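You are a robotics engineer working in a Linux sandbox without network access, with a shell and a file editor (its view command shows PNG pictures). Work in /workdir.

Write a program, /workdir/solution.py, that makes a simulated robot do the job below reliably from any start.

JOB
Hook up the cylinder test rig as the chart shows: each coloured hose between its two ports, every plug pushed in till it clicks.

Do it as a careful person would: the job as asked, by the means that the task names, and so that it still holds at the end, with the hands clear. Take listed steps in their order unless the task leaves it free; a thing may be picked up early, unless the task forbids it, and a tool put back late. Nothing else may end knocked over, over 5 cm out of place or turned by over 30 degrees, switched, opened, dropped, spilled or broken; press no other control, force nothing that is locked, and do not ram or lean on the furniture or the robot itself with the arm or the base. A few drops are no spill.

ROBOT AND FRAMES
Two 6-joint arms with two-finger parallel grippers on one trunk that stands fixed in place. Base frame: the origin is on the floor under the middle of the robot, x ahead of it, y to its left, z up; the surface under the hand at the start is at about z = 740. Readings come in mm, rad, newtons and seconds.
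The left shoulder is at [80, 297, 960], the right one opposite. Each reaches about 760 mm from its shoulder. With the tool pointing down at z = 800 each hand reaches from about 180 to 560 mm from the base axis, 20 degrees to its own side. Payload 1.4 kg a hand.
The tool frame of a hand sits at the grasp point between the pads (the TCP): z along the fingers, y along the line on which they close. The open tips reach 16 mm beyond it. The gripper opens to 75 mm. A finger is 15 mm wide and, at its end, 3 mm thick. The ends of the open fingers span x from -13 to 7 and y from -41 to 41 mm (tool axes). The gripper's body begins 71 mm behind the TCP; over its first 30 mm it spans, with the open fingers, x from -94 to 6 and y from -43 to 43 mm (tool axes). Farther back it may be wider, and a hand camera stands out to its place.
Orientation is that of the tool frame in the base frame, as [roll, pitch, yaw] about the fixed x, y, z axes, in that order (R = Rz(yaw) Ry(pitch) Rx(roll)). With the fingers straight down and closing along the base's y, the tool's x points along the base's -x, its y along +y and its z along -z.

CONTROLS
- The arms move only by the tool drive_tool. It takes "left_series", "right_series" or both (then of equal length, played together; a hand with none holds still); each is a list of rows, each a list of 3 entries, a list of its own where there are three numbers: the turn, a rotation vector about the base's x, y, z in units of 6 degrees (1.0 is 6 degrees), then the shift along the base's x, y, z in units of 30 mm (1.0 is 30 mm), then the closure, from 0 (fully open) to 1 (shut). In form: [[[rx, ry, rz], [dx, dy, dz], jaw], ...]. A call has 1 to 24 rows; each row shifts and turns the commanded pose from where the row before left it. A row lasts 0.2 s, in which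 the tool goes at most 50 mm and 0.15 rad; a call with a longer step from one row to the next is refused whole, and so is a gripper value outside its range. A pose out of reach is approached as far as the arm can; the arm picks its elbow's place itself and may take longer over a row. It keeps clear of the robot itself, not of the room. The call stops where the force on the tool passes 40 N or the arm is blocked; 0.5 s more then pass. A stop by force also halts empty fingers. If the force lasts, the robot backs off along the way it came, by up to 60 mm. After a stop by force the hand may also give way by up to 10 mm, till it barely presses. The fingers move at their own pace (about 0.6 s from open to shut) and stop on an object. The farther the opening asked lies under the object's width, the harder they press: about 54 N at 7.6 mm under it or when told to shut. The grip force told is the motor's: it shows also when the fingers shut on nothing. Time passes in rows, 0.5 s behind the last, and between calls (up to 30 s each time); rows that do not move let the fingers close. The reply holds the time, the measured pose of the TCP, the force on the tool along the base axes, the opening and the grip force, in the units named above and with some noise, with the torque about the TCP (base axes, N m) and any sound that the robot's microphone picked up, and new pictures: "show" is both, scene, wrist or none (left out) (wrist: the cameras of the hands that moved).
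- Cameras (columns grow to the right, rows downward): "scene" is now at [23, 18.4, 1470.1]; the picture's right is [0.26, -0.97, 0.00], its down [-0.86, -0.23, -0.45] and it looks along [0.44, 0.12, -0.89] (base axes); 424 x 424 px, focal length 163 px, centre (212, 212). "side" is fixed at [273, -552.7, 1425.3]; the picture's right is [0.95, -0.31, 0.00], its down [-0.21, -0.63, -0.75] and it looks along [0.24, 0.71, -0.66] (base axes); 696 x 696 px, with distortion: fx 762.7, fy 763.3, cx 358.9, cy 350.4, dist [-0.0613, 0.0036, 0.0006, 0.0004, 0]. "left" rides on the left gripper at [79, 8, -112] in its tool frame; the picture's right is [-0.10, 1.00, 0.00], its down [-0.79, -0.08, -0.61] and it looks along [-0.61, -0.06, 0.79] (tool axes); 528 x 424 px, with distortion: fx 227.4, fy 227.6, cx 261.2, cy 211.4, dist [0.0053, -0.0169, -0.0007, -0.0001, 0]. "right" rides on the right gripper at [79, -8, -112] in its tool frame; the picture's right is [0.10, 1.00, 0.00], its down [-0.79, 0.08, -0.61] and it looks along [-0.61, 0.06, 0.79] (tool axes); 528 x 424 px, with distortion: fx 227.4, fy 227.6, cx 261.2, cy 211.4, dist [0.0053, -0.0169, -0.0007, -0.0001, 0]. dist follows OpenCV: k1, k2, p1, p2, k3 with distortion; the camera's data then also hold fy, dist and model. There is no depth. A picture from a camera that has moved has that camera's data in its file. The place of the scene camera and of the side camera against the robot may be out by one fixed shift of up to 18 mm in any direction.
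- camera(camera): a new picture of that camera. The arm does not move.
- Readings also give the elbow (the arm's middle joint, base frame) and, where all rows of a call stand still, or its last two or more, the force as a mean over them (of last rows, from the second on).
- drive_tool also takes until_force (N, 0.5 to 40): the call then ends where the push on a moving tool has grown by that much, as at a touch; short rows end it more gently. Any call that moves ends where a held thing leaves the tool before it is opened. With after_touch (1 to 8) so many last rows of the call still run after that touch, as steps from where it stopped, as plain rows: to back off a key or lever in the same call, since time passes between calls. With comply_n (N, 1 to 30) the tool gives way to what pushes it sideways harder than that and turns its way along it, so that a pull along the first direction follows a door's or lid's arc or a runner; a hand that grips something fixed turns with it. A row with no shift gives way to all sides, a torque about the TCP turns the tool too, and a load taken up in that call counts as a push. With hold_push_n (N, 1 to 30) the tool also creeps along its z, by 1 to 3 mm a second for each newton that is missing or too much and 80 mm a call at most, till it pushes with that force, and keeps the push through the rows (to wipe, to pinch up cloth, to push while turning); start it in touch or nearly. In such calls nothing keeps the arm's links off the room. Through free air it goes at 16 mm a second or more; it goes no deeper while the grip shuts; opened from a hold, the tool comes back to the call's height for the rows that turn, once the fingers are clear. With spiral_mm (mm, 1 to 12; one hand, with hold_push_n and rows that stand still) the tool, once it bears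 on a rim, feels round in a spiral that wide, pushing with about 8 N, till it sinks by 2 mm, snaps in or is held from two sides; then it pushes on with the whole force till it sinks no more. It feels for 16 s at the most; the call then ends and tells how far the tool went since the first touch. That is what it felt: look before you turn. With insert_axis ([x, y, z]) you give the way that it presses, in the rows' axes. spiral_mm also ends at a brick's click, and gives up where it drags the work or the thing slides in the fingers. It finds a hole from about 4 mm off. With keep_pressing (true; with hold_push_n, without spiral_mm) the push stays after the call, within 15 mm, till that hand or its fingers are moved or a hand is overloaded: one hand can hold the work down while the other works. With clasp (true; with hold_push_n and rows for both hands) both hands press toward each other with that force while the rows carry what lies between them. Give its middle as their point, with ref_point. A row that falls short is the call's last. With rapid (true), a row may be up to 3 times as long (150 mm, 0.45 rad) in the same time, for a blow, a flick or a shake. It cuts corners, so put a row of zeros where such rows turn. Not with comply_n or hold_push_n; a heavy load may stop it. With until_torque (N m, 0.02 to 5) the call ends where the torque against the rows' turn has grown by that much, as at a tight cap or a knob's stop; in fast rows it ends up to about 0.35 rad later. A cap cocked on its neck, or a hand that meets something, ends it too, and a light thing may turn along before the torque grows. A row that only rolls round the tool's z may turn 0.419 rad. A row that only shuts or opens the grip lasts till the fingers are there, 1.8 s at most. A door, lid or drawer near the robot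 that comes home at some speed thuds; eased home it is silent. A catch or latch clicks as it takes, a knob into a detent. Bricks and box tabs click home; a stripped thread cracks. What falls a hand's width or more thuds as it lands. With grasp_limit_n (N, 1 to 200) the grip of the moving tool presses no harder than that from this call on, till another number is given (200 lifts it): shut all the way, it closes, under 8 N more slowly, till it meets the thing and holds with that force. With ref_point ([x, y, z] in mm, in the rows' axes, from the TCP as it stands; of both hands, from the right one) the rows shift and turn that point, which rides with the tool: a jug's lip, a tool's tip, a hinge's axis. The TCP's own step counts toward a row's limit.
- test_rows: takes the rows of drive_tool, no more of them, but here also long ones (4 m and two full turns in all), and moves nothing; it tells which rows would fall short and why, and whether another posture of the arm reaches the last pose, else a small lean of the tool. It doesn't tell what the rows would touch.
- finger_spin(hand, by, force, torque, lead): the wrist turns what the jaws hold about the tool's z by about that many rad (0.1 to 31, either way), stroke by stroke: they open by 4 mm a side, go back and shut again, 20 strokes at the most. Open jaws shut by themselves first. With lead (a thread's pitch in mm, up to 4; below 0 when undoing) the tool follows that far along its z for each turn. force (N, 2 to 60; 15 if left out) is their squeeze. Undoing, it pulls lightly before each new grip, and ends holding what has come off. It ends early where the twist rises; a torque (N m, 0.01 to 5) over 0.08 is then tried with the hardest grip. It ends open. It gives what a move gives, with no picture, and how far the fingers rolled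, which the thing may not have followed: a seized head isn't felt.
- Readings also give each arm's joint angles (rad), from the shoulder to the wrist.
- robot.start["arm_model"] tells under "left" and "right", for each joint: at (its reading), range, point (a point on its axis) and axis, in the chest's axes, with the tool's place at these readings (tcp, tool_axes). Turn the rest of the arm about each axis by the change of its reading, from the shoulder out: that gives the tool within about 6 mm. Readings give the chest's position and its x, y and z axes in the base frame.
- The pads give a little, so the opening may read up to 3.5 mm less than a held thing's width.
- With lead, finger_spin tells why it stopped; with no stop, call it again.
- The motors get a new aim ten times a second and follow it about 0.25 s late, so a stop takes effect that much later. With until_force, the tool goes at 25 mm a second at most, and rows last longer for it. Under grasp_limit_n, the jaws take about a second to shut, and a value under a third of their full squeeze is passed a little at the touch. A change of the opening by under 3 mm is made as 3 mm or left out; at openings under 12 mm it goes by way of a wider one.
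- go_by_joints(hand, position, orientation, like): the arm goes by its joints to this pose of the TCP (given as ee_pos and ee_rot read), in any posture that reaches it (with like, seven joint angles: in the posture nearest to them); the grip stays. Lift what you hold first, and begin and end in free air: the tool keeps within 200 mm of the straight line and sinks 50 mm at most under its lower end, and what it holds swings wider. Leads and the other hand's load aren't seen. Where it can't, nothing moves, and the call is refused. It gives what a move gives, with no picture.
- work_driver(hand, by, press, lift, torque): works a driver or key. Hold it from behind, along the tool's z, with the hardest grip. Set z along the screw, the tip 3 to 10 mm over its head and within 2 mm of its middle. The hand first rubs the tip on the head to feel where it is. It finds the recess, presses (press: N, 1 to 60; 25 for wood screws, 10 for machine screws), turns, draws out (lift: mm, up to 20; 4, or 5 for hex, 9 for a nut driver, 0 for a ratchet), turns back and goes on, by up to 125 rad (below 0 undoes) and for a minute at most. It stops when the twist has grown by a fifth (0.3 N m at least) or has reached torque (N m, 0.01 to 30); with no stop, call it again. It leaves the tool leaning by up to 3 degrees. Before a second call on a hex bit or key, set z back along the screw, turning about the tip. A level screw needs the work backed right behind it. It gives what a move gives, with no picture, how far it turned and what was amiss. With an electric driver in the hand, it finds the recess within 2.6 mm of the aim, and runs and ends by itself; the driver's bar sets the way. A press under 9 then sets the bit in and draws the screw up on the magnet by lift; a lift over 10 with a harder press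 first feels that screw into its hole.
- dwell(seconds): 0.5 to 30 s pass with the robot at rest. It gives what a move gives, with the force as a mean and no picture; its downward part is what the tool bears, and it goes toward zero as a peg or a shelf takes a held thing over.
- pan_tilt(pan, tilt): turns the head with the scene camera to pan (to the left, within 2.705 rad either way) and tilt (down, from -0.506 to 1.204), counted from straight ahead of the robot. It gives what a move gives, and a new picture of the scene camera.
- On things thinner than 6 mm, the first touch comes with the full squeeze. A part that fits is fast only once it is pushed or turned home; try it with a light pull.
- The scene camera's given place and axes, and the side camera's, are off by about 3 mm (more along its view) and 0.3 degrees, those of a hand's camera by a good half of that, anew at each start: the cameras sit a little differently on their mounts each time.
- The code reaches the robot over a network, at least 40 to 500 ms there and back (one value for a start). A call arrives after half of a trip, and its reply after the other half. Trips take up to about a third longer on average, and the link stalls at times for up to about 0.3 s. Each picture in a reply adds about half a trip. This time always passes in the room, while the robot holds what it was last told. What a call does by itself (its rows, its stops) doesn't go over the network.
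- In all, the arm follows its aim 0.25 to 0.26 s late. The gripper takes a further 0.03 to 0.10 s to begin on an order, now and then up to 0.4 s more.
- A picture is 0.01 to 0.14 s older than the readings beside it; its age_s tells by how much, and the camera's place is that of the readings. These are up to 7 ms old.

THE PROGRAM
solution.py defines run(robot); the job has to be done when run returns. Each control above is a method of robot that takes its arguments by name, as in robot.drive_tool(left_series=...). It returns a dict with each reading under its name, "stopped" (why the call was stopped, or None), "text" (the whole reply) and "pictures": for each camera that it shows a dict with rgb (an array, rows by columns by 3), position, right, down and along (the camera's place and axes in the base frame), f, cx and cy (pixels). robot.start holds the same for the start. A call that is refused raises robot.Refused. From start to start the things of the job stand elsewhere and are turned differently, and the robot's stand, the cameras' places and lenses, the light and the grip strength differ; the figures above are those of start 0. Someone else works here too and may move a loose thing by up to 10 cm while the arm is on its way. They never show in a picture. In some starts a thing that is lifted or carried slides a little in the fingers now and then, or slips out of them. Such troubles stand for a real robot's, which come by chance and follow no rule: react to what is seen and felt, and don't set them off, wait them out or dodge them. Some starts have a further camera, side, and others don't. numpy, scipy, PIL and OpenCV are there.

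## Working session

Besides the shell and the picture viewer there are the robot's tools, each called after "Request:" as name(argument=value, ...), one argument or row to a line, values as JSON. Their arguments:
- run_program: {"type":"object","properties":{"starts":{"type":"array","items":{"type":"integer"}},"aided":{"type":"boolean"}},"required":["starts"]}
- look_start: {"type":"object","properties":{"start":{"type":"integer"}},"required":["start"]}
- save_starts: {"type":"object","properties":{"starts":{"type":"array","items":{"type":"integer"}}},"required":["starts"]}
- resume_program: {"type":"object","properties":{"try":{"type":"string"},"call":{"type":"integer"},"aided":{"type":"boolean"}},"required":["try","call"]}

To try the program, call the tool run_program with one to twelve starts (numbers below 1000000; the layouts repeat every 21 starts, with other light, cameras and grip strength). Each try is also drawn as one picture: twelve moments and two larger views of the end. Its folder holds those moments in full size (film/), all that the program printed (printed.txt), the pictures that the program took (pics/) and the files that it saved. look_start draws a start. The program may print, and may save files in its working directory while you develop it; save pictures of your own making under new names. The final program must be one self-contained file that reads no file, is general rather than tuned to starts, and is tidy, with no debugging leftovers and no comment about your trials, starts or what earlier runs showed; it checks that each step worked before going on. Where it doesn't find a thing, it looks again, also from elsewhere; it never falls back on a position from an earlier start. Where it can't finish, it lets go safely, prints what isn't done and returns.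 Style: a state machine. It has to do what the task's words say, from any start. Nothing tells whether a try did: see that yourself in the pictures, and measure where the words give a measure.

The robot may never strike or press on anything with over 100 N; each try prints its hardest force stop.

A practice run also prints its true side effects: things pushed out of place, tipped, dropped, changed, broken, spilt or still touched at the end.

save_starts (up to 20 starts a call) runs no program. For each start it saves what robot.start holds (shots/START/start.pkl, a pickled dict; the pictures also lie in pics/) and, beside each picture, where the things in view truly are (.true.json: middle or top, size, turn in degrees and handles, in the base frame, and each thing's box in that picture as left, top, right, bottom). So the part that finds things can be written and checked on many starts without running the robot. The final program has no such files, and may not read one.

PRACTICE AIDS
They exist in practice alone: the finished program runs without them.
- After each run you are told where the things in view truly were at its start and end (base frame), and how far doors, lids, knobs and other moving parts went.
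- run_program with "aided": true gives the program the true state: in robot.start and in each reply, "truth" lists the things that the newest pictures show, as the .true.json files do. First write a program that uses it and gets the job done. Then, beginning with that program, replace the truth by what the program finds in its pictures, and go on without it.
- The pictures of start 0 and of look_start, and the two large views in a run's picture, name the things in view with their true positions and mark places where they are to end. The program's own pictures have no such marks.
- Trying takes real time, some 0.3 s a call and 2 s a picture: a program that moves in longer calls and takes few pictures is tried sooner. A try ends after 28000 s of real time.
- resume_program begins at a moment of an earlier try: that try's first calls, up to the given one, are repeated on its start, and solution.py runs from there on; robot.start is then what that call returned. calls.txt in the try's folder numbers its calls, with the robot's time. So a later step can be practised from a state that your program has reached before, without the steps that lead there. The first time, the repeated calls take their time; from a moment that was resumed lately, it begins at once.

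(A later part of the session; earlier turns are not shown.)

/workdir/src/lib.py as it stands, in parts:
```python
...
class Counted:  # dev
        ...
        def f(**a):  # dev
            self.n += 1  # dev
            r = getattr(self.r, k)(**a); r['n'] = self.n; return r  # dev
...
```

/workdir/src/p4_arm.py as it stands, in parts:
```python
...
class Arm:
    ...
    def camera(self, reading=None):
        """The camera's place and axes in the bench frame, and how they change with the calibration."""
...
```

```bash
cd /workdir; cat src/p4_arm.py; cat runs/034_start336008/printed.txt | cut -c1-200 | head -60
```

```text
# ---------------------------------------------------------------- the arms

# Outlines in the tool frame: one finger (y counted outward from its pad) and the gripper's body.
FINGER = np.array([(7, 0, 13), (7, 3, 13), (-5, 0, 16), (-5, 3, 16), (-15, 0, 9), (-28, 0, -14), (-50, 0, -45),
                   (6, 0, -66), (6, 24.5, -62), (6, 23, -51), (6, 15, -36), (6, 23, -71), (6, 5, -86)], float)
BODY = np.array([(6, side * y, z) for side in (-1, 1)
                 for y, z in ((43, -63), (43, -80), (37, -92), (20, -103), (20, -112))], float)
FULL_OPENING, NARROW = 75.0, 24.0
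TABLE_Z = 740.0
PLATFORM = np.array([[-400, -600, 785], [175, 600, 862]])    # the robot's own, with the room that it keeps
TRAVEL_Z = 165.0


def hand_points(opening):
    """Points all over the fingers, the gripper's body and the camera, in the tool frame."""
    z = np.array([13, 10, 7, 3, -2, -8, -15, -23, -32, -42, -52, -62])
    front = np.interp(-z, [-16, -9, 14, 45, 62], [-5, -15, -30, -55, -90])
    outside = opening / 2 + np.interp(-z, [-13, 36, 62], [3, 15.5, 24.5])
    fingers = [np.c_[7 + (front - 7) * share, side * outside, z] for side in (-1, 1) for share in (0, 0.33, 0.66, 1)]
    tips = [(x, side * (opening / 2 + y), depth)
            for side in (-1, 1) for y in (0, 3) for x, depth in ((-5, 16), (6, 13))]
    body = [(x, y, z) for x in (-72, -46, -20, 6) for y in (-36, 0, 36) for z in (-70, -86)]
    camera = [(79 + x, y, -112 + z) for x in (-12, 12) for y in (-20, 20) for z in (-12, 12)]
    return np.vstack(fingers + [tips, body, camera])


class Arm:
    """One arm, moved in the bench frame.

    Its readings are off by some degrees, so every picture that shows the rig also refines a calibration:
    six joint offsets, the rig's place and yaw in the base frame, and the camera's shift and turn on the hand.
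    """
    SPREAD = np.r_[np.array([0.5, 0.8, 0.8, 3, 3, 4]) * DEG, 200, 200, 1, 3 * DEG, 2.5, 2, 2.5, [0.15 * DEG] * 3]
    SCATTER = np.diag(np.r_[[0.8] * 3, [0.2 * DEG] * 3] ** 2)
    STIFFNESS = np.array([280, 420, 420, 18, 14, 14]) * 1000.0    # of the joints, N mm per rad

    def __init__(self, robot, name):
        self.robot, self.name, self.side = robot, name, 1 if name == 'left' else -1
        self.chain = Chain(robot.start['arm_model'][name], np.array(robot.start['chest position']))
        self.guess = np.r_[np.zeros(6), 490, 0, TABLE_Z, np.zeros(7)]
        self.fit, self.covariance, self.sightings = self.guess.copy(), np.diag(self.SPREAD ** 2), []
        self.snaps = 0    # heard so far
        self.read(robot.start)
        self.start_over()
        self.opening = NARROW
        picture = robot.start['pictures'][name]
        camera = Rotation.from_matrix(np.array([picture[k] for k in ('right', 'down', 'along')]).T).as_matrix()
        _, tcp, tool = self.reading
        self.lens, self.mount_axes = Lens(picture), tool.T @ camera
        self.mount = tool.T @ (np.array(picture['position']) - tcp)

    # -- where the hand is

    def read(self, reply):
        name = self.name
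        self.reading = (np.array(reply[name + '_joint angles'])[Chain.JOINTS], np.array(reply[name + '_ee_pos']),
                        Rotation.from_euler('xyz', reply[name + '_ee_rot']).as_matrix())
        self.force = np.array(reply.get(name + '_mean force', reply[name + '_wrist_force']))
        self.width, self.reply = reply[name + '_width'], reply
        self.snaps += 'snap' in reply['text']

    def start_over(self):
        """Takes the measured pose as the commanded one, as the robot does after a stop."""
        self.aim, self.goal = self.chain.inverse(*self.reading[1:])[0], self.pose()

    def tool(self, reading=None):
        """The TCP, the tool's axes and the Jacobian in the bench frame."""
        q, read_tcp, read_axes = reading or self.reading
        plain_tcp, plain_axes, _, _ = self.chain.forward(q)
        tcp, axes, jacobian, _ = self.chain.forward(q + self.fit[:6])
        back = turn(-self.fit[9] * UP)
        return (back @ (read_tcp + tcp - plain_tcp - self.fit[6:9]), back @ axes @ plain_axes.T @ read_axes,
                np.vstack([back @ jacobian[:3], back @ jacobian[3:]]))

    def pose(self):
        return pose_of(*self.tool()[:2])

    def camera(self, reading=None):
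        """The camera's place and axes in the bench frame, and how they change with the calibration."""
        tcp, axes, jacobian = self.tool(reading)
        lever = axes @ (self.mount + self.fit[10:13])
        slope = np.zeros((6, 16))
        slope[:3, :6], slope[3:, :6] = jacobian[:3] - skew(lever) @ jacobian[3:], jacobian[3:]
        slope[:3, 6:9], slope[:3, 9], slope[5, 9] = -turn(-self.fit[9] * UP), np.cross(tcp + lever, UP), -1
        slope[:3, 10:13] = slope[3:, 13:16] = axes
        return tcp + lever, axes @ turn(self.fit[13:16]) @ self.mount_axes, slope

    def calibrate(self):
        for _ in range(3):
            normal = np.diag(self.SPREAD ** -2)
            pull = normal @ (self.fit - self.guess)
            for reading, seen_place, seen_axes, weight in self.sightings:
                place, axes, slope = self.camera(reading)
                miss = np.r_[place - seen_place, turn_of(axes @ seen_axes.T)]
                if len(self.sightings) > 3:
                    weight = weight / (1 + miss @ weight @ miss / 25)
                normal, pull = normal + slope.T @ weight @ slope, pull + slope.T @ weight @ miss
            self.covariance = np.linalg.inv(normal)
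            self.fit = self.fit - self.covariance @ pull

    def free_of_hand(self, shape):
        hidden = np.zeros(shape, np.uint8)
        finger = FINGER + [0, self.width / 2, 0]
        for part in (BODY, finger, finger * [1, -1, 1]):
            pixels = self.lens.pixels((part - self.mount - self.fit[10:13]) @ self.mount_axes)
            cv2.fillConvexPoly(hidden, cv2.convexHull(np.round(pixels).astype(np.int32)), 1)
        hidden = cv2.dilate(hidden, np.ones((7, 7), np.uint8))
        hidden[:2] = hidden[-2:] = hidden[:, :2] = hidden[:, -2:] = 1
        return (1 - hidden).astype(np.float32)

    def look(self):
        """Takes a picture and, where it shows the rig, corrects the camera's place by it."""
        self.send(self.rest(2), show='wrist')
        rgb = self.reply['pictures'][self.name]['rgb']
        self.reply['shot'] = 1  # dev
        place, axes, slope = self.camera()
        view = View(rgb, self.lens, place, axes, self.free_of_hand(rgb.shape[:2]))
        if not self.sightings and not locate_rig(view):
            raise Failed('the rig is not in sight')
        certainty = np.linalg.inv(slope @ self.covariance @ slope.T + 4 * self.SCATTER)
        stages = ((5, 8), (3, 4), (2, 2), (2, 2)) if self.sightings else ((2, 2),)
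        told, view.edges, view.ports = track_rig(view, certainty, stages)
        say('  view #%d' % sum('view' in r for r in LOG), self.name, 'ports', view.ports, 'edges %d' % view.edges, 'innov', view.place - place, turn_of(view.axes @ axes.T) / DEG)  # dev
        if view.ports >= 2 or view.edges > 60:
            weight = np.linalg.inv(np.linalg.inv(told / 4 + 1e-6 * np.eye(6)) + self.SCATTER)
            self.sightings.append((self.reading, view.place, view.axes, weight))
            self.calibrate()
        else:
            view.place, view.axes = place, axes
        view.tool = view.axes @ self.mount_axes.T @ turn(-self.fit[13:16])
        view.tcp = view.place - view.tool @ (self.mount + self.fit[10:13])
        view.drift = view.tcp - self.tool()[0]
        self.reply['view'] = dict(h=self.name, place=view.place, axes=view.axes, tcp=view.tcp, tool=view.tool, fit=self.fit.copy(), told=told, ports=view.ports, edges=view.edges)  # dev
        return view

    # -- moving

    def joints(self, poses):
        """The joint readings at which the hand is at these poses, and by how much it would miss them."""
        swing = turn(self.fit[9] * UP)
        q, miss = self.chain.inverse(poses[..., :3] @ swing.T + self.fit[6:9], swing @ tool_axes(poses))
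        return q - self.fit[:6], miss

    def reaches(self, poses, opening=NARROW, spare=4):
        """Whether the hand can take these poses without meeting a joint's end or the robot's platform."""
        q, miss = self.joints(poses)
        tcp, axes, _, points = self.chain.forward(q)
        hand = tcp[..., None, :] + hand_points(opening) @ axes.swapaxes(-1, -2)
        return ((miss < 1) & ((q > self.chain.limits[:, 0] + 0.05) & (q < self.chain.limits[:, 1] - 0.05)).all(-1)
                & (norm(points[..., 3, :] - points[..., 1, :]) < 0.985 * self.chain.length)
                & ~((hand > PLATFORM[0]) & (hand < PLATFORM[1] + spare)).all(-1).any(-1))

    def row(self, swing, shift):
        return [list(swing / (6 * DEG)), list(shift / 30), 1 - self.opening / FULL_OPENING]

    def rest(self, count):
        return [self.row(np.zeros(3), np.zeros(3))] * count

    def rows(self, postures):
        """Rows that lead the command through these postures."""
        postures, rows = np.vstack([self.aim, postures]), []
        tcps, axes = self.chain.forward(postures)[:2]
        for shift, swing in zip(np.diff(tcps, axis=0), turn_of(axes[1:] @ axes[:-1].swapaxes(1, 2))):
            count = int(max(norm(shift) / 49, norm(swing) / 0.147)) + 1
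            rows += [self.row(swing / count, shift / count)] * count
        self.aim = postures[-1]
        return rows

    def send(self, rows, show='none'):
        for first in range(0, len(rows), 24):
            try:
                self.read(self.robot.drive_tool(**{self.name + '_series': rows[first:first + 24]}, show=show))
            except self.robot.Refused as refusal:
                self.start_over()
                raise Failed(f'a move of the {self.name} arm was refused: {refusal}') from refusal
            LOG.append(self.reply); self.reply['cmd'] = (self.name, self.aim)  # dev
            if self.reply['stopped'] or 'out of reach' in self.reply['text']:
                say('  SHORT', self.reply['stopped'], [l for l in self.reply['text'].split('\n') if 'reach' in l])  # dev
                self.start_over()
                raise Failed(f'the {self.name} arm was held up')

    def move(self, *poses, step=35):
        """Moves in straight lines through the poses, by at most step mm in a row."""
        path = []
        for target in poses:
            change = target - self.goal
            count = int(max(norm(change[:3]) / step, norm(change[3:]) * 300 / step)) + 1
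            path += [self.goal + change * (k + 1) / count for k in range(count)]
            self.goal = np.array(target)
        self.send(self.rows(self.joints(np.array(path))[0]) + self.rest(1))
        say(self.name, 'move', deg(self.goal), 'err', deg(self.pose() - self.goal), 'F', self.force, 'w', self.width)  # dev

    def steer(self, target, point=(0, 0, 0)):
        """Trims a point of the tool onto a place by the three big joints alone, since those of the wrist stick."""
        tcp, axes, jacobian = self.tool()
        aim, lever = self.aim, axes @ point
        step = np.linalg.solve((jacobian[:3] - skew(lever) @ jacobian[3:])[:, :3], target - tcp - lever)
        self.send(self.rows(aim + np.r_[step, 0, 0, 0]) + self.rest(1))
        self.aim = aim
        say('   steer', self.tool()[0] + self.tool()[1] @ point - target, 'was', tcp + lever - target, 'F', self.force)  # dev

    def settle(self, within):
        if norm(self.pose()[:3] - self.goal[:3]) > within:
            self.steer(self.goal[:3])

    def overhead(self, hand_pose):
        """Poses that lead from this one up to where the hand may travel freely."""
        clear = raised(hand_pose, np.clip(110 - hand_pose[2], 0, 60))
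        top = np.r_[min(clear[0], -100), clear[1], max(clear[2], TRAVEL_Z), clear[3], np.clip(clear[4], 0.45, 0.55), 0]
        return [clear, top] if hand_pose[2] < TRAVEL_Z - 8 else []

    def travel(self, target):
        """Goes to a pose over the tops of all things."""
        self.start_over()
        self.move(*self.overhead(self.goal), *self.overhead(target)[::-1], target, step=45)

    def park(self):
        """Takes the hand out of the other one's way."""
        parked = pose(300 - self.fit[6], 520 * self.side - self.fit[7], 200, 10 * self.side, 25)
        if norm(self.goal[:3] - parked[:3]) > 40:
            self.travel(parked)

    def set_opening(self, opening):
        self.opening = opening
        self.send(self.rest(3))

    def press(self, hand_pose, point, force, rows=2):
        """Holds a pose while the hand presses with this force at a point; the soft joints are led by their give."""
        tcp, _, jacobian = self.tool()
        give = jacobian.T @ np.r_[force, np.cross(point - tcp, force)] / self.STIFFNESS
        self.goal = hand_pose
        self.send(self.rows(np.linspace(self.aim, self.joints(hand_pose)[0] + give, rows + 1)[1:]) + self.rest(2))

    def touch_table(self, unloaded, firmness):
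        """Goes down in small steps till the table pushes back."""
        for _ in range(11):
            if self.force[2] - unloaded > firmness:
                break
            self.move(raised(self.goal, -1.6))
        if self.force[2] - unloaded > firmness + 9:
            self.move(raised(self.goal, 1.2))
Step "plug" failed: the left arm was held up
Step "drag" failed: the blue hose is not where it was
Step "choose" failed: no way to take the blue hose
Step "choose" failed: no way to take the blue hose
Step "choose" failed: no way to take the red hose
Step "choose" failed: no way to take the red hose
Step "choose" failed: no way to take the red hose
Step "choose" failed: no way to take the red hose
Step "choose" failed: no way to take the red hose
Step "choose" failed: no way to take the red hose
Step "choose" failed: no way to take the red hose
Step "choose" failed: no way to take the red hose
Step "choose" failed: no way to take the red hose
Step "choose" failed: no way to take the red hose
Step "choose" failed: no way to take the red hose
Step "choose" failed: no way to take the red hose
Step "choose" failed: no way to take the red hose
Step "choose" failed: no way to take the red hose
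Step "choose" failed: no way to take the red hose
Step "plug" failed: the red hose is not where it was
Step "choose" failed: no way to take the red hose
Step "choose" failed: no way to take the red hose
Step "choose" failed: no way to take the red hose
Step "choose" failed: no way to take the red hose
Step "choose" failed: no way to take the red hose
Not done: the blue hose is not plugged into port A.
Not done: the red hose is not plugged into port IN.
```

View /workdir/runs/034_start336008/film.png

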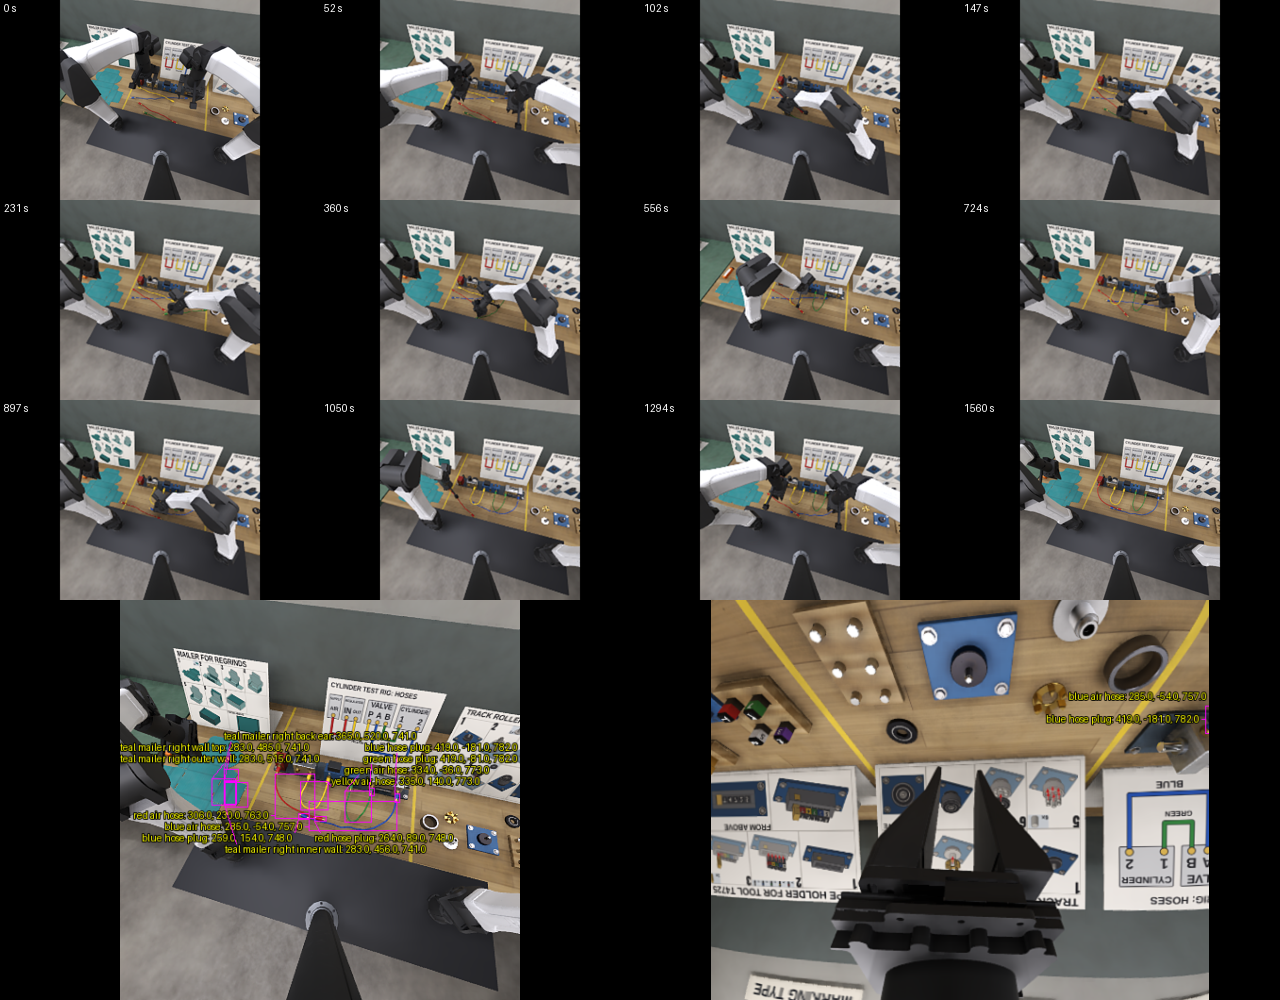

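```bash
cd /workdir; ls runs/034_start336008/pics | grep png | wc -l; ls runs/034_start336008/pics | grep png | tr '\n' ' ' | sed 's/.png//g' | fold -w 200 | tail -8; wc -l runs/034_start336008/calls.txt; tail -3 runs/034_start336008/calls.txt | cut -c1-300; cat w/sv.py w/q2.py w/rs.py
```

```text
165
000_left 000_right 000_scene 000_side 003_left 006_left 009_left 011_left 014_left 018_right 021_right 023_right 026_right 028_right 031_right 034_left 038_left 055_left 058_right 062_right 080_right 
082_left 086_right 105_right 108_left 112_left 127_left 129_right 133_right 150_right 153_left 156_right 171_right 192_right 194_left 198_right 215_right 217_left 221_right 234_right 256_right 258_lef
t 262_left 276_left 296_left 298_right 301_left 314_left 316_right 319_left 333_left 354_left 356_right 360_right 377_right 380_left 383_right 385_right 387_left 390_right 406_right 408_left 411_left 
427_left 429_right 432_right 447_right 465_right 467_left 470_right 486_right 488_left 491_left 505_left 507_right 511_left 523_left 525_right 528_right 544_right 546_left 549_left 562_left 564_right 
567_left 581_left 583_right 587_left 601_left 603_right 606_left 620_left 622_right 625_left 640_left 642_right 647_left 661_left 663_right 665_left 667_right 670_right 687_right 689_left 692_left 706
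_left 708_right 712_right 727_right 729_left 732_left 746_left 748_right 751_left 753_right 756_left 770_left 772_right 775_left 788_left 802_left 804_right 806_left 808_right 810_left 812_right 814_r
ight 816_left 818_right 820_left 822_left 824_right 826_right 828_left 830_right 833_left 835_left 837_right 839_left 841_right 843_left 845_right 847_left 849_right 851_right 853_left 855_right 857_l
eft 859_right 861_left 863_left 865_right 868_left 871_left 873_right 875_left 877_right 879_right 881_left 883_right 885_left 887_left 889_right 891_left 893_right 830 runs/034_start336008/calls.txt
828 1553.8 s drive_tool
829 1556.8 s drive_tool
830 1559.7 s drive_tool
# sv.py run [first last cols k]: top views of the surveys
from s1 import *
run=sys.argv[1]; arms,V=load(run+'*'); ims=[]; idx=[i for i,v in enumerate(V) if 'survey' in v.reply]
a,b=(int(sys.argv[2]),int(sys.argv[3])) if len(sys.argv)>3 else (0,99); cols=int(sys.argv[4]) if len(sys.argv)>4 else 4; k=float(sys.argv[5]) if len(sys.argv)>5 else 0.9
for n,i in list(enumerate(idx))[a:b]:
    im=0; tot=1e-9
    for v in V[i-1:i+1]:
        w=v.shows(TABLE)*(300/norm(TABLE-v.place))**12; im=im+w[...,None]*sample(v.rgb,v.pixels(TABLE)); tot=tot+w
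    im=cv2.resize(np.clip((im/tot[...,None])[...,::-1],0,255).astype(np.uint8),None,fx=k,fy=k,interpolation=cv2.INTER_CUBIC)
    px=lambda p:(((p[...,:2]-TABLE[0,0,:2])/CELL+.5)*k)[...,::-1].astype(np.int32)
    for c,s,l,pl in V[i].reply['survey']:
        if l is not None:
            for p in l[::6]: im[tuple(np.clip(px(p)[::-1],0,np.array(im.shape[:2])-1))]=255
            if s<2:
                for p in pl[s:]: cv2.circle(im,tuple(map(int,px(p[:3]))),int(8*k),BGR[c],1)
    im=im[::-1,::-1].copy(); cv2.putText(im,'%d c%d'%(n,V[i].reply['n']),(3,im.shape[0]-4),0,.45,(255,255,255)); ims.append(im)
print(len(idx)); grid(ims,cols)
from off import *
import sys,time
lib.say=lambda *a:print(*a) if 'plan' in a[0] else None
st=pickle.load(open(glob.glob('/workdir/runs/%s*/states.pkl'%sys.argv[1])[0],'rb'))
ks=sorted(k for k in st if k!='start')
for c in map(int,sys.argv[2:]):
    name,job=lib.loads(st[c]); t=time.time()
    try: job.choose(); g=job.grasp; print(c,job.mishaps,g.arm.name,'roll %d'%(g.roll/DEG),g.opening,'%.1fs'%(time.time()-t))
    except Failed as e: print(c,job.mishaps,e)
# rs.py RUN:CALL ...: sets the moments that may be resumed
import sys,glob,pickle,re,os
R={}
for a in sys.argv[1:]:
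    run,c=a.split(':'); d=glob.glob('/workdir/runs/%s*'%run)[0]
    L=pickle.load(open(d+'/log.pkl','rb'))[1:]
    R[[r['time_s'] for r in L if r.get('n')==int(c)][0]]=(os.path.basename(d),int(c))
f='/workdir/src/p7_dev.py'; s=open(f).read(); open(f,'w').write(re.sub(r'RESUMES = .*  # dev','RESUMES = %r  # dev'%R,s)); print(R)
os.system('/workdir/src/build.py')
```

```bash
cd /workdir/w; python3 -c "
import cv2,numpy as np
d='/workdir/runs/034_start336008/pics/'
ns=['581_left','583_right','640_left','642_right','661_left','663_right','706_left','708_right','746_left','748_right','802_left','804_right']
ims=[]
for n in ns:
    im=cv2.imread(d+n+'.png')[:300]; im=cv2.resize(im,None,fx=.8,fy=.8,interpolation=cv2.INTER_AREA); cv2.putText(im,n,(3,14),0,.5,(255,255,255)); ims.append(im)
cv2.imwrite('v.png',np.vstack([np.hstack(ims[i:i+4]) for i in range(0,12,4)]))
"
```

```text
(no output)
```

View /workdir/w/v.png

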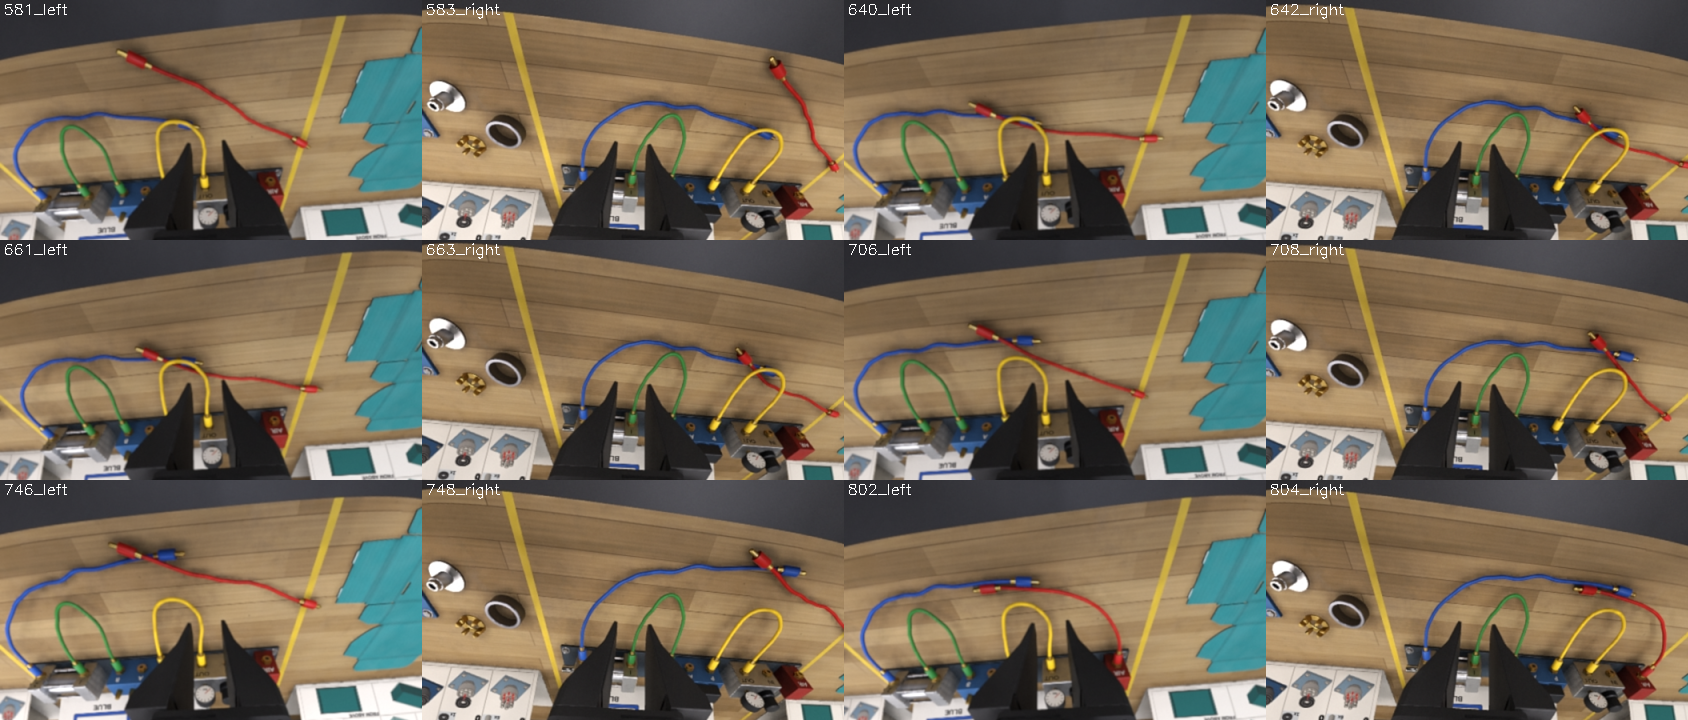

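```bash
cd /workdir/w; python3 -c "
import cv2,numpy as np
d='/workdir/runs/034_start336008/pics/'
ns=['314_left','354_left','380_left','387_left','408_left','427_left','467_left','488_left','505_left','523_left','546_left','562_left','581_left','601_left','620_left','640_left','661_left','689_left','706_left','729_left']
ims=[]
for n in ns:
    im=cv2.imread(d+n+'.png')[:280]; im=cv2.resize(im,None,fx=.7,fy=.7,interpolation=cv2.INTER_AREA); cv2.putText(im,n,(3,14),0,.5,(255,255,255)); ims.append(im)
cv2.imwrite('v.png',np.vstack([np.hstack(ims[i:i+4]) for i in range(0,20,4)]))
"
```

```text
(no output)
```

View /workdir/w/v.png

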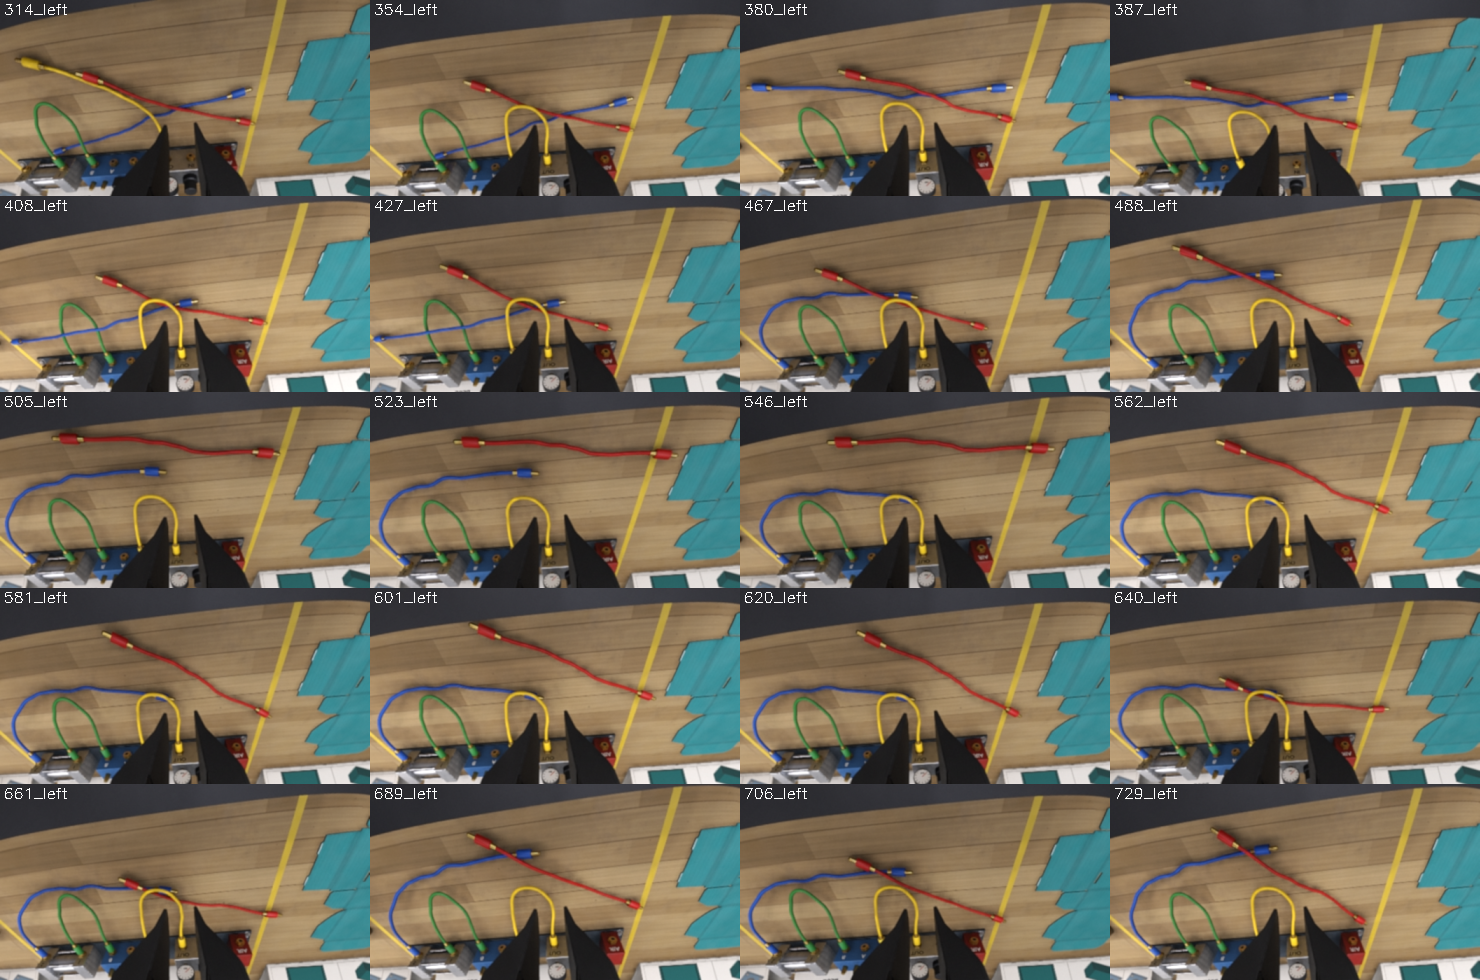

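Request:
save_starts(
  starts=[336008,441020],
)

```text
shots/336008: start.pkl, pics/000_scene.true.json, pics/000_right.true.json, pics/000_left.true.json, pics/000_side.true.json
shots/441020: start.pkl, pics/000_scene.true.json, pics/000_right.true.json, pics/000_left.true.json, pics/000_side.true.json
```

```bash
cd /workdir; python3 - <<'E'
import os,json
for r in ('336008','441020'):
    fs=sorted(f for f in os.listdir('runs/034_start%s/pics'%r) if f.endswith('png') and not f.startswith('000'))
    print(r,' '.join('%s:%d'%(f[:5],int(f[:3])-i) for i,f in enumerate(fs) if r=='441020' or 460<int(f[:3])<560))
E
sed -n '385,388p' runs/034_start336008/calls.txt; cat runs/034_start336008/pics/505_left.json | head -c 600; cat w/off.py; cat w/ed.py; cat runs/034_start441020/printed.txt
```

```text
336008 465_r:402 467_l:403 470_r:405 486_r:420 488_l:421 491_l:423 505_l:436 507_r:437 511_l:440 523_l:451 525_r:452 528_r:454 544_r:469 546_l:470 549_l:472
441020 003_l:3 006_l:5 009_l:7 011_l:8 014_l:10 020_r:15 023_r:17 026_r:19 028_r:20 031_r:22 034_r:24 037_l:26 041_r:29 060_r:47 062_l:48 069_r:54 085_r:69 109_r:92 112_l:94 116_r:97 134_r:114 137_l:116 141_r:119 155_r:132 176_r:152 179_l:154 182_l:156 199_l:172 201_r:173 205_l:176 220_l:190 222_r:191 225_l:193 242_l:209 244_r:210 247_l:212 262_l:226 264_r:227 268_l:230 283_l:244 303_l:263 305_r:264 308_l:266 324_l:281 326_r:282 330_l:285 345_l:299 347_r:300 351_l:303 368_l:319 370_r:320 373_l:322 389_l:337 391_r:338 394_l:340 410_l:355 412_r:356 416_r:359 434_r:376 436_l:377 440_l:380 457_l:396 459_r:397 463_l:400 472_l:408 474_r:409 478_l:412 495_l:428 497_r:429 500_l:431 516_l:446 532_l:461 535_r:463 538_r:465 553_r:479 573_r:498 575_l:499 578_r:501 590_r:512 611_r:532 613_l:533 617_l:536 631_l:549 647_l:564 659_l:575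 661_r:576 666_l:580 668_l:581 670_r:582 674_l:585 691_l:601 693_r:602 697_l:605 710_l:617 726_l:632 728_r:633
385 721.0 s drive_tool
386 722.1 s drive_tool
387 723.1 s drive_tool
388 724.2 s drive_tool
{"position": [136.4, 202.5, 1030.3], "right": [0.1208, 0.9912, 0.053], "down": [0.6754, -0.1212, 0.7274], "along": [0.7275, -0.0521, -0.6841], "f": 227.4, "cx": 261.2, "cy": 211.4, "fy": 227.6, "dist": [0.0053, -0.0169, -0.0007, -0.0001, 0], "model": "radial", "age_s": 0.056}import sys; sys.path.insert(0,'/workdir/src')
from lib import *
import lib, glob
np.set_printoptions(precision=1,suppress=True,linewidth=190)
ORI={0:(490,96),1:(540,46),2:(540,-4),3:(490,-104),4:(440,46),5:(540,-54),6:(490,-4),7:(490,-4),8:(440,46),9:(540,-4),10:(540,-104),11:(490,-4),12:(490,-4),13:(490,46),14:(490,96),15:(540,-104),16:(540,-54),17:(540,96),18:(540,96),19:(490,-54),20:(440,-54)}
class Fake:
    def __init__(s,st): s.start=st
def load(run):
    D=glob.glob('/workdir/runs/'+run)[0]; log=pickle.load(open(D+'/log.pkl','rb')); pics=[f for f in sorted(glob.glob(D+'/pics/*_left.png')+glob.glob(D+'/pics/*_right.png'),key=lambda f:int(f.split('/')[-1].split('_')[0]))][2:]; rb=Fake(log[0]); arms={h:Arm(rb,h) for h in ('left','right')}; out=[]
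    k=-1
    for r in log[1:]:
        k+='shot' in r or 'view' in r
        if 'view' in r:
            d=r['view']; a=arms[d['h']]; a.read(r); a.fit=d['fit']; rgb=r['pictures'][a.name]['rgb'] if 'pictures' in r else cv2.imread(pics[k])[...,::-1].copy()
            v=View(rgb,a.lens,d['place'],d['axes'],a.free_of_hand(rgb.shape[:2])); v.__dict__.update(d); v.reading=a.reading; v.reply=r; v.arm=a; v.width=a.width; out.append(v)
    return arms,out
def grid(ims,cols,f='v.png'):
    ims=list(ims)
    while len(ims)%cols: ims.append(np.zeros_like(ims[0]))
    cv2.imwrite(f,np.vstack([np.hstack(ims[i:i+cols]) for i in range(0,len(ims),cols)]))
def sub(f,a,b):
    f='/workdir/src/'+f; s=open(f).read(); assert s.count(a)==1,(f,a,s.count(a)); open(f,'w').write(s.replace(a,b))
def cut(f,a,b,new):
    f='/workdir/src/'+f; s=open(f).read(); i=s.index(a); j=s.index(b,i) if b else len(s); open(f,'w').write(s[:i]+new+s[j:])
Step "drag" failed: missed the yellow hose
Step "plug" failed: the red hose is not where it was
```

```bash
cd /workdir; cat > solution.py <<'E'
def run(robot):
    seen = {}
    for c in ('scene', 'side', 'left', 'right'):
        try:
            r = robot.camera(camera=c)
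        except Exception as e:
            continue
        t = r.get('truth')
        for x in (t if isinstance(t, list) else []):
            s = str(x)
            if 'plug' in s and ('yellow' in s or 'red' in s):
                seen[s[:110]] = 1
    print(*seen, sep='\n')
    if not seen: print(str(t)[:600])
E
```

```text
(no output)
```

Request:
resume_program(
  try="034_start441020",
  call=263,
  aided=true,
)

```text
start 441020: the program ran to its end; ended at 556 s after 4 calls; force stops 0; side effects: none; picture: runs/036_start441020/film.png
truly, at the start (base frame, mm): red air hose middle [239.0, 44.0, 744.0]; red hose plug middle [203.0, 196.0, 747.0], turned 15.0 degrees; red hose plug middle [265.0, -109.0, 747.0], turned -171.0 degrees; yellow air hose middle [391.0, -49.0, 744.0]; yellow hose plug middle [383.0, 106.0, 747.0], turned 3.0 degrees; yellow hose plug middle [399.0, -205.0, 747.0], turned -178.0 degrees; green air hose middle [237.0, -28.0, 746.0]; green hose plug middle [230.0, 128.0, 748.0], turned 21.0 degrees; green hose plug middle [251.0, -183.0, 748.0], turned -173.0 degrees; blue air hose middle [296.0, -59.0, 744.0]; blue hose plug middle [344.0, 157.0, 747.0], turned -15.0 degrees; blue hose plug middle [248.0, -275.0, 747.0], turned -14.0 degrees; steel tyre middle [353.0, -420.0, 752.0], turned -90.0 degrees; teal mailer right inner wall middle [283.0, 356.0, 741.0], turned to 0.0 degrees (shut 90.0, open 0.0); teal mailer right wall top middle [283.0, 385.0, 741.0], turned to 0.0 degrees (shut 90.0, open 0.0); flanged inner race middle [298.0, -500.0, 758.0], turned -90.0 degrees
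truly, at the end (base frame, mm): red air hose middle [286.0, 125.0, 744.0]; red hose plug middle [304.0, 279.0, 748.0], turned -10.0 degrees; red hose plug middle [270.0, -31.0, 748.0], turned -25.0 degrees; yellow air hose middle [280.0, 25.0, 764.0]; yellow hose plug middle [419.0, 75.0, 782.0], turned -89.0 degrees; yellow hose plug middle [176.0, -82.0, 748.0], turned 144.0 degrees; green air hose middle [336.0, -136.0, 769.0]; green hose plug middle [419.0, -101.0, 782.0], turned 91.0 degrees; green hose plug middle [418.0, -181.0, 782.0], turned -85.0 degrees; blue air hose middle [249.0, -138.0, 744.0]; blue hose plug middle [239.0, 83.0, 748.0], turned -10.0 degrees; blue hose plug middle [261.0, -358.0, 748.0], turned -125.0 degrees; flanged inner race middle [298.0, -500.0, 758.0], turned -90.0 degrees; brass cage middle [398.0, -505.0, 749.0], turned -80.0 degrees; steel tyre middle [353.0, -420.0, 752.0], turned -90.0 degrees; roller block middle [323.0, -750.0, 746.0], turned -90.0 degrees
truly, parts that move: teal mailer right inner wall turns from 90 (shut) to 0 (open) degrees: 0 at the start, 0 to 0 on the way, 0 at the end; teal mailer right wall top turns from 90 (shut) to 0 (open) degrees: 0 at the start, 0 to 0 on the way, 0 at the end; teal mailer back wall turns from 90 (shut) to 0 (open) degrees: -0 at the start, -0 to -0 on the way, -0 at the end; teal mailer right outer wall turns from 90 (shut) to 0 (open) degrees: -0 at the start, -0 to -0 on the way, -0 at the end; teal mailer front wall turns from 90 (shut) to 0 (open) degrees: 0 at the start, 0 to 0 on the way, 0 at the end
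{'name': 'red hose plug', 'centre': [304.0, 279.0, 748.0], 'size': [15.0, 15.0, 46.0], 'yaw': -10.0, 'tilt': 9
{'name': 'red hose plug', 'centre': [270.0, -31.0, 748.0], 'size': [15.0, 15.0, 46.0], 'yaw': -25.0, 'tilt': 9
{'name': 'yellow hose plug', 'centre': [419.0, 75.0, 782.0], 'size': [15.0, 15.0, 46.0], 'yaw': -89.0, 'tilt':
{'name': 'yellow hose plug', 'centre': [176.0, -82.0, 748.0], 'size': [15.0, 15.0, 46.0], 'yaw': 144.0, 'tilt'
```

Request:
resume_program(
  try="034_start441020",
  call=429,
  aided=true,
)

```text
start 441020: the program ran to its end; ended at 912 s after 4 calls; force stops 0; side effects: none; picture: runs/037_start441020/film.png
truly, at the start (base frame, mm): red air hose middle [239.0, 44.0, 744.0]; red hose plug middle [203.0, 196.0, 747.0], turned 15.0 degrees; red hose plug middle [265.0, -109.0, 747.0], turned -171.0 degrees; yellow air hose middle [391.0, -49.0, 744.0]; yellow hose plug middle [383.0, 106.0, 747.0], turned 3.0 degrees; yellow hose plug middle [399.0, -205.0, 747.0], turned -178.0 degrees; green air hose middle [237.0, -28.0, 746.0]; green hose plug middle [230.0, 128.0, 748.0], turned 21.0 degrees; green hose plug middle [251.0, -183.0, 748.0], turned -173.0 degrees; blue air hose middle [296.0, -59.0, 744.0]; blue hose plug middle [344.0, 157.0, 747.0], turned -15.0 degrees; blue hose plug middle [248.0, -275.0, 747.0], turned -14.0 degrees; steel tyre middle [353.0, -420.0, 752.0], turned -90.0 degrees; teal mailer right inner wall middle [283.0, 356.0, 741.0], turned to 0.0 degrees (shut 90.0, open 0.0); teal mailer right wall top middle [283.0, 385.0, 741.0], turned to 0.0 degrees (shut 90.0, open 0.0); flanged inner race middle [298.0, -500.0, 758.0], turned -90.0 degrees
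truly, at the end (base frame, mm): red air hose middle [280.0, 128.0, 744.0]; red hose plug middle [306.0, 282.0, 748.0], turned -9.0 degrees; red hose plug middle [252.0, -26.0, 748.0], turned -175.0 degrees; yellow air hose middle [281.0, 25.0, 762.0]; yellow hose plug middle [415.0, 75.0, 782.0], turned -89.0 degrees; yellow hose plug middle [149.0, -51.0, 748.0], turned 114.0 degrees; green air hose middle [336.0, -136.0, 769.0]; green hose plug middle [419.0, -101.0, 782.0], turned 91.0 degrees; green hose plug middle [418.0, -181.0, 782.0], turned -85.0 degrees; blue air hose middle [291.0, -152.0, 744.0]; blue hose plug middle [220.0, 56.0, 748.0], turned -139.0 degrees; blue hose plug middle [370.0, -358.0, 748.0], turned -155.0 degrees; flanged inner race middle [298.0, -500.0, 758.0], turned -90.0 degrees; brass cage middle [398.0, -505.0, 749.0], turned -80.0 degrees; steel tyre middle [353.0, -420.0, 752.0], turned -90.0 degrees; roller block middle [323.0, -750.0, 746.0], turned -90.0 degrees
truly, parts that move: teal mailer right inner wall turns from 90 (shut) to 0 (open) degrees: 0 at the start, 0 to 0 on the way, 0 at the end; teal mailer right wall top turns from 90 (shut) to 0 (open) degrees: 0 at the start, 0 to 0 on the way, 0 at the end; teal mailer back wall turns from 90 (shut) to 0 (open) degrees: -0 at the start, -0 to -0 on the way, -0 at the end; teal mailer front wall turns from 90 (shut) to 0 (open) degrees: 0 at the start, 0 to 0 on the way, 0 at the end; teal mailer right outer wall turns from 90 (shut) to 0 (open) degrees: -0 at the start, -0 to -0 on the way, -0 at the end
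{'name': 'red hose plug', 'centre': [306.0, 282.0, 748.0], 'size': [15.0, 15.0, 46.0], 'yaw': -9.0, 'tilt': 90
{'name': 'red hose plug', 'centre': [252.0, -26.0, 748.0], 'size': [15.0, 15.0, 46.0], 'yaw': -175.0, 'tilt': 
{'name': 'yellow hose plug', 'centre': [415.0, 75.0, 782.0], 'size': [15.0, 15.0, 46.0], 'yaw': -89.0, 'tilt':
{'name': 'yellow hose plug', 'centre': [149.0, -51.0, 748.0], 'size': [15.0, 15.0, 46.0], 'yaw': 114.0, 'tilt'
```

```bash
cd /workdir/w; python3 -c "
import cv2,numpy as np
d='/workdir/runs/034_start441020/pics/'
ns=['303_left','308_left','324_left','330_left','345_left','351_left','368_left','373_left','389_left','394_left','410_left','416_right','436_left','440_left','457_left','463_left','472_left','478_left','495_left','500_left']
ims=[]
for n in ns:
    im=cv2.imread(d+n+'.png')[:300]; im=cv2.resize(im,None,fx=.7,fy=.7,interpolation=cv2.INTER_AREA); cv2.putText(im,n,(3,14),0,.5,(255,255,255)); ims.append(im)
cv2.imwrite('v.png',np.vstack([np.hstack(ims[i:i+4]) for i in range(0,20,4)]))
"
```

```text
(no output)
```

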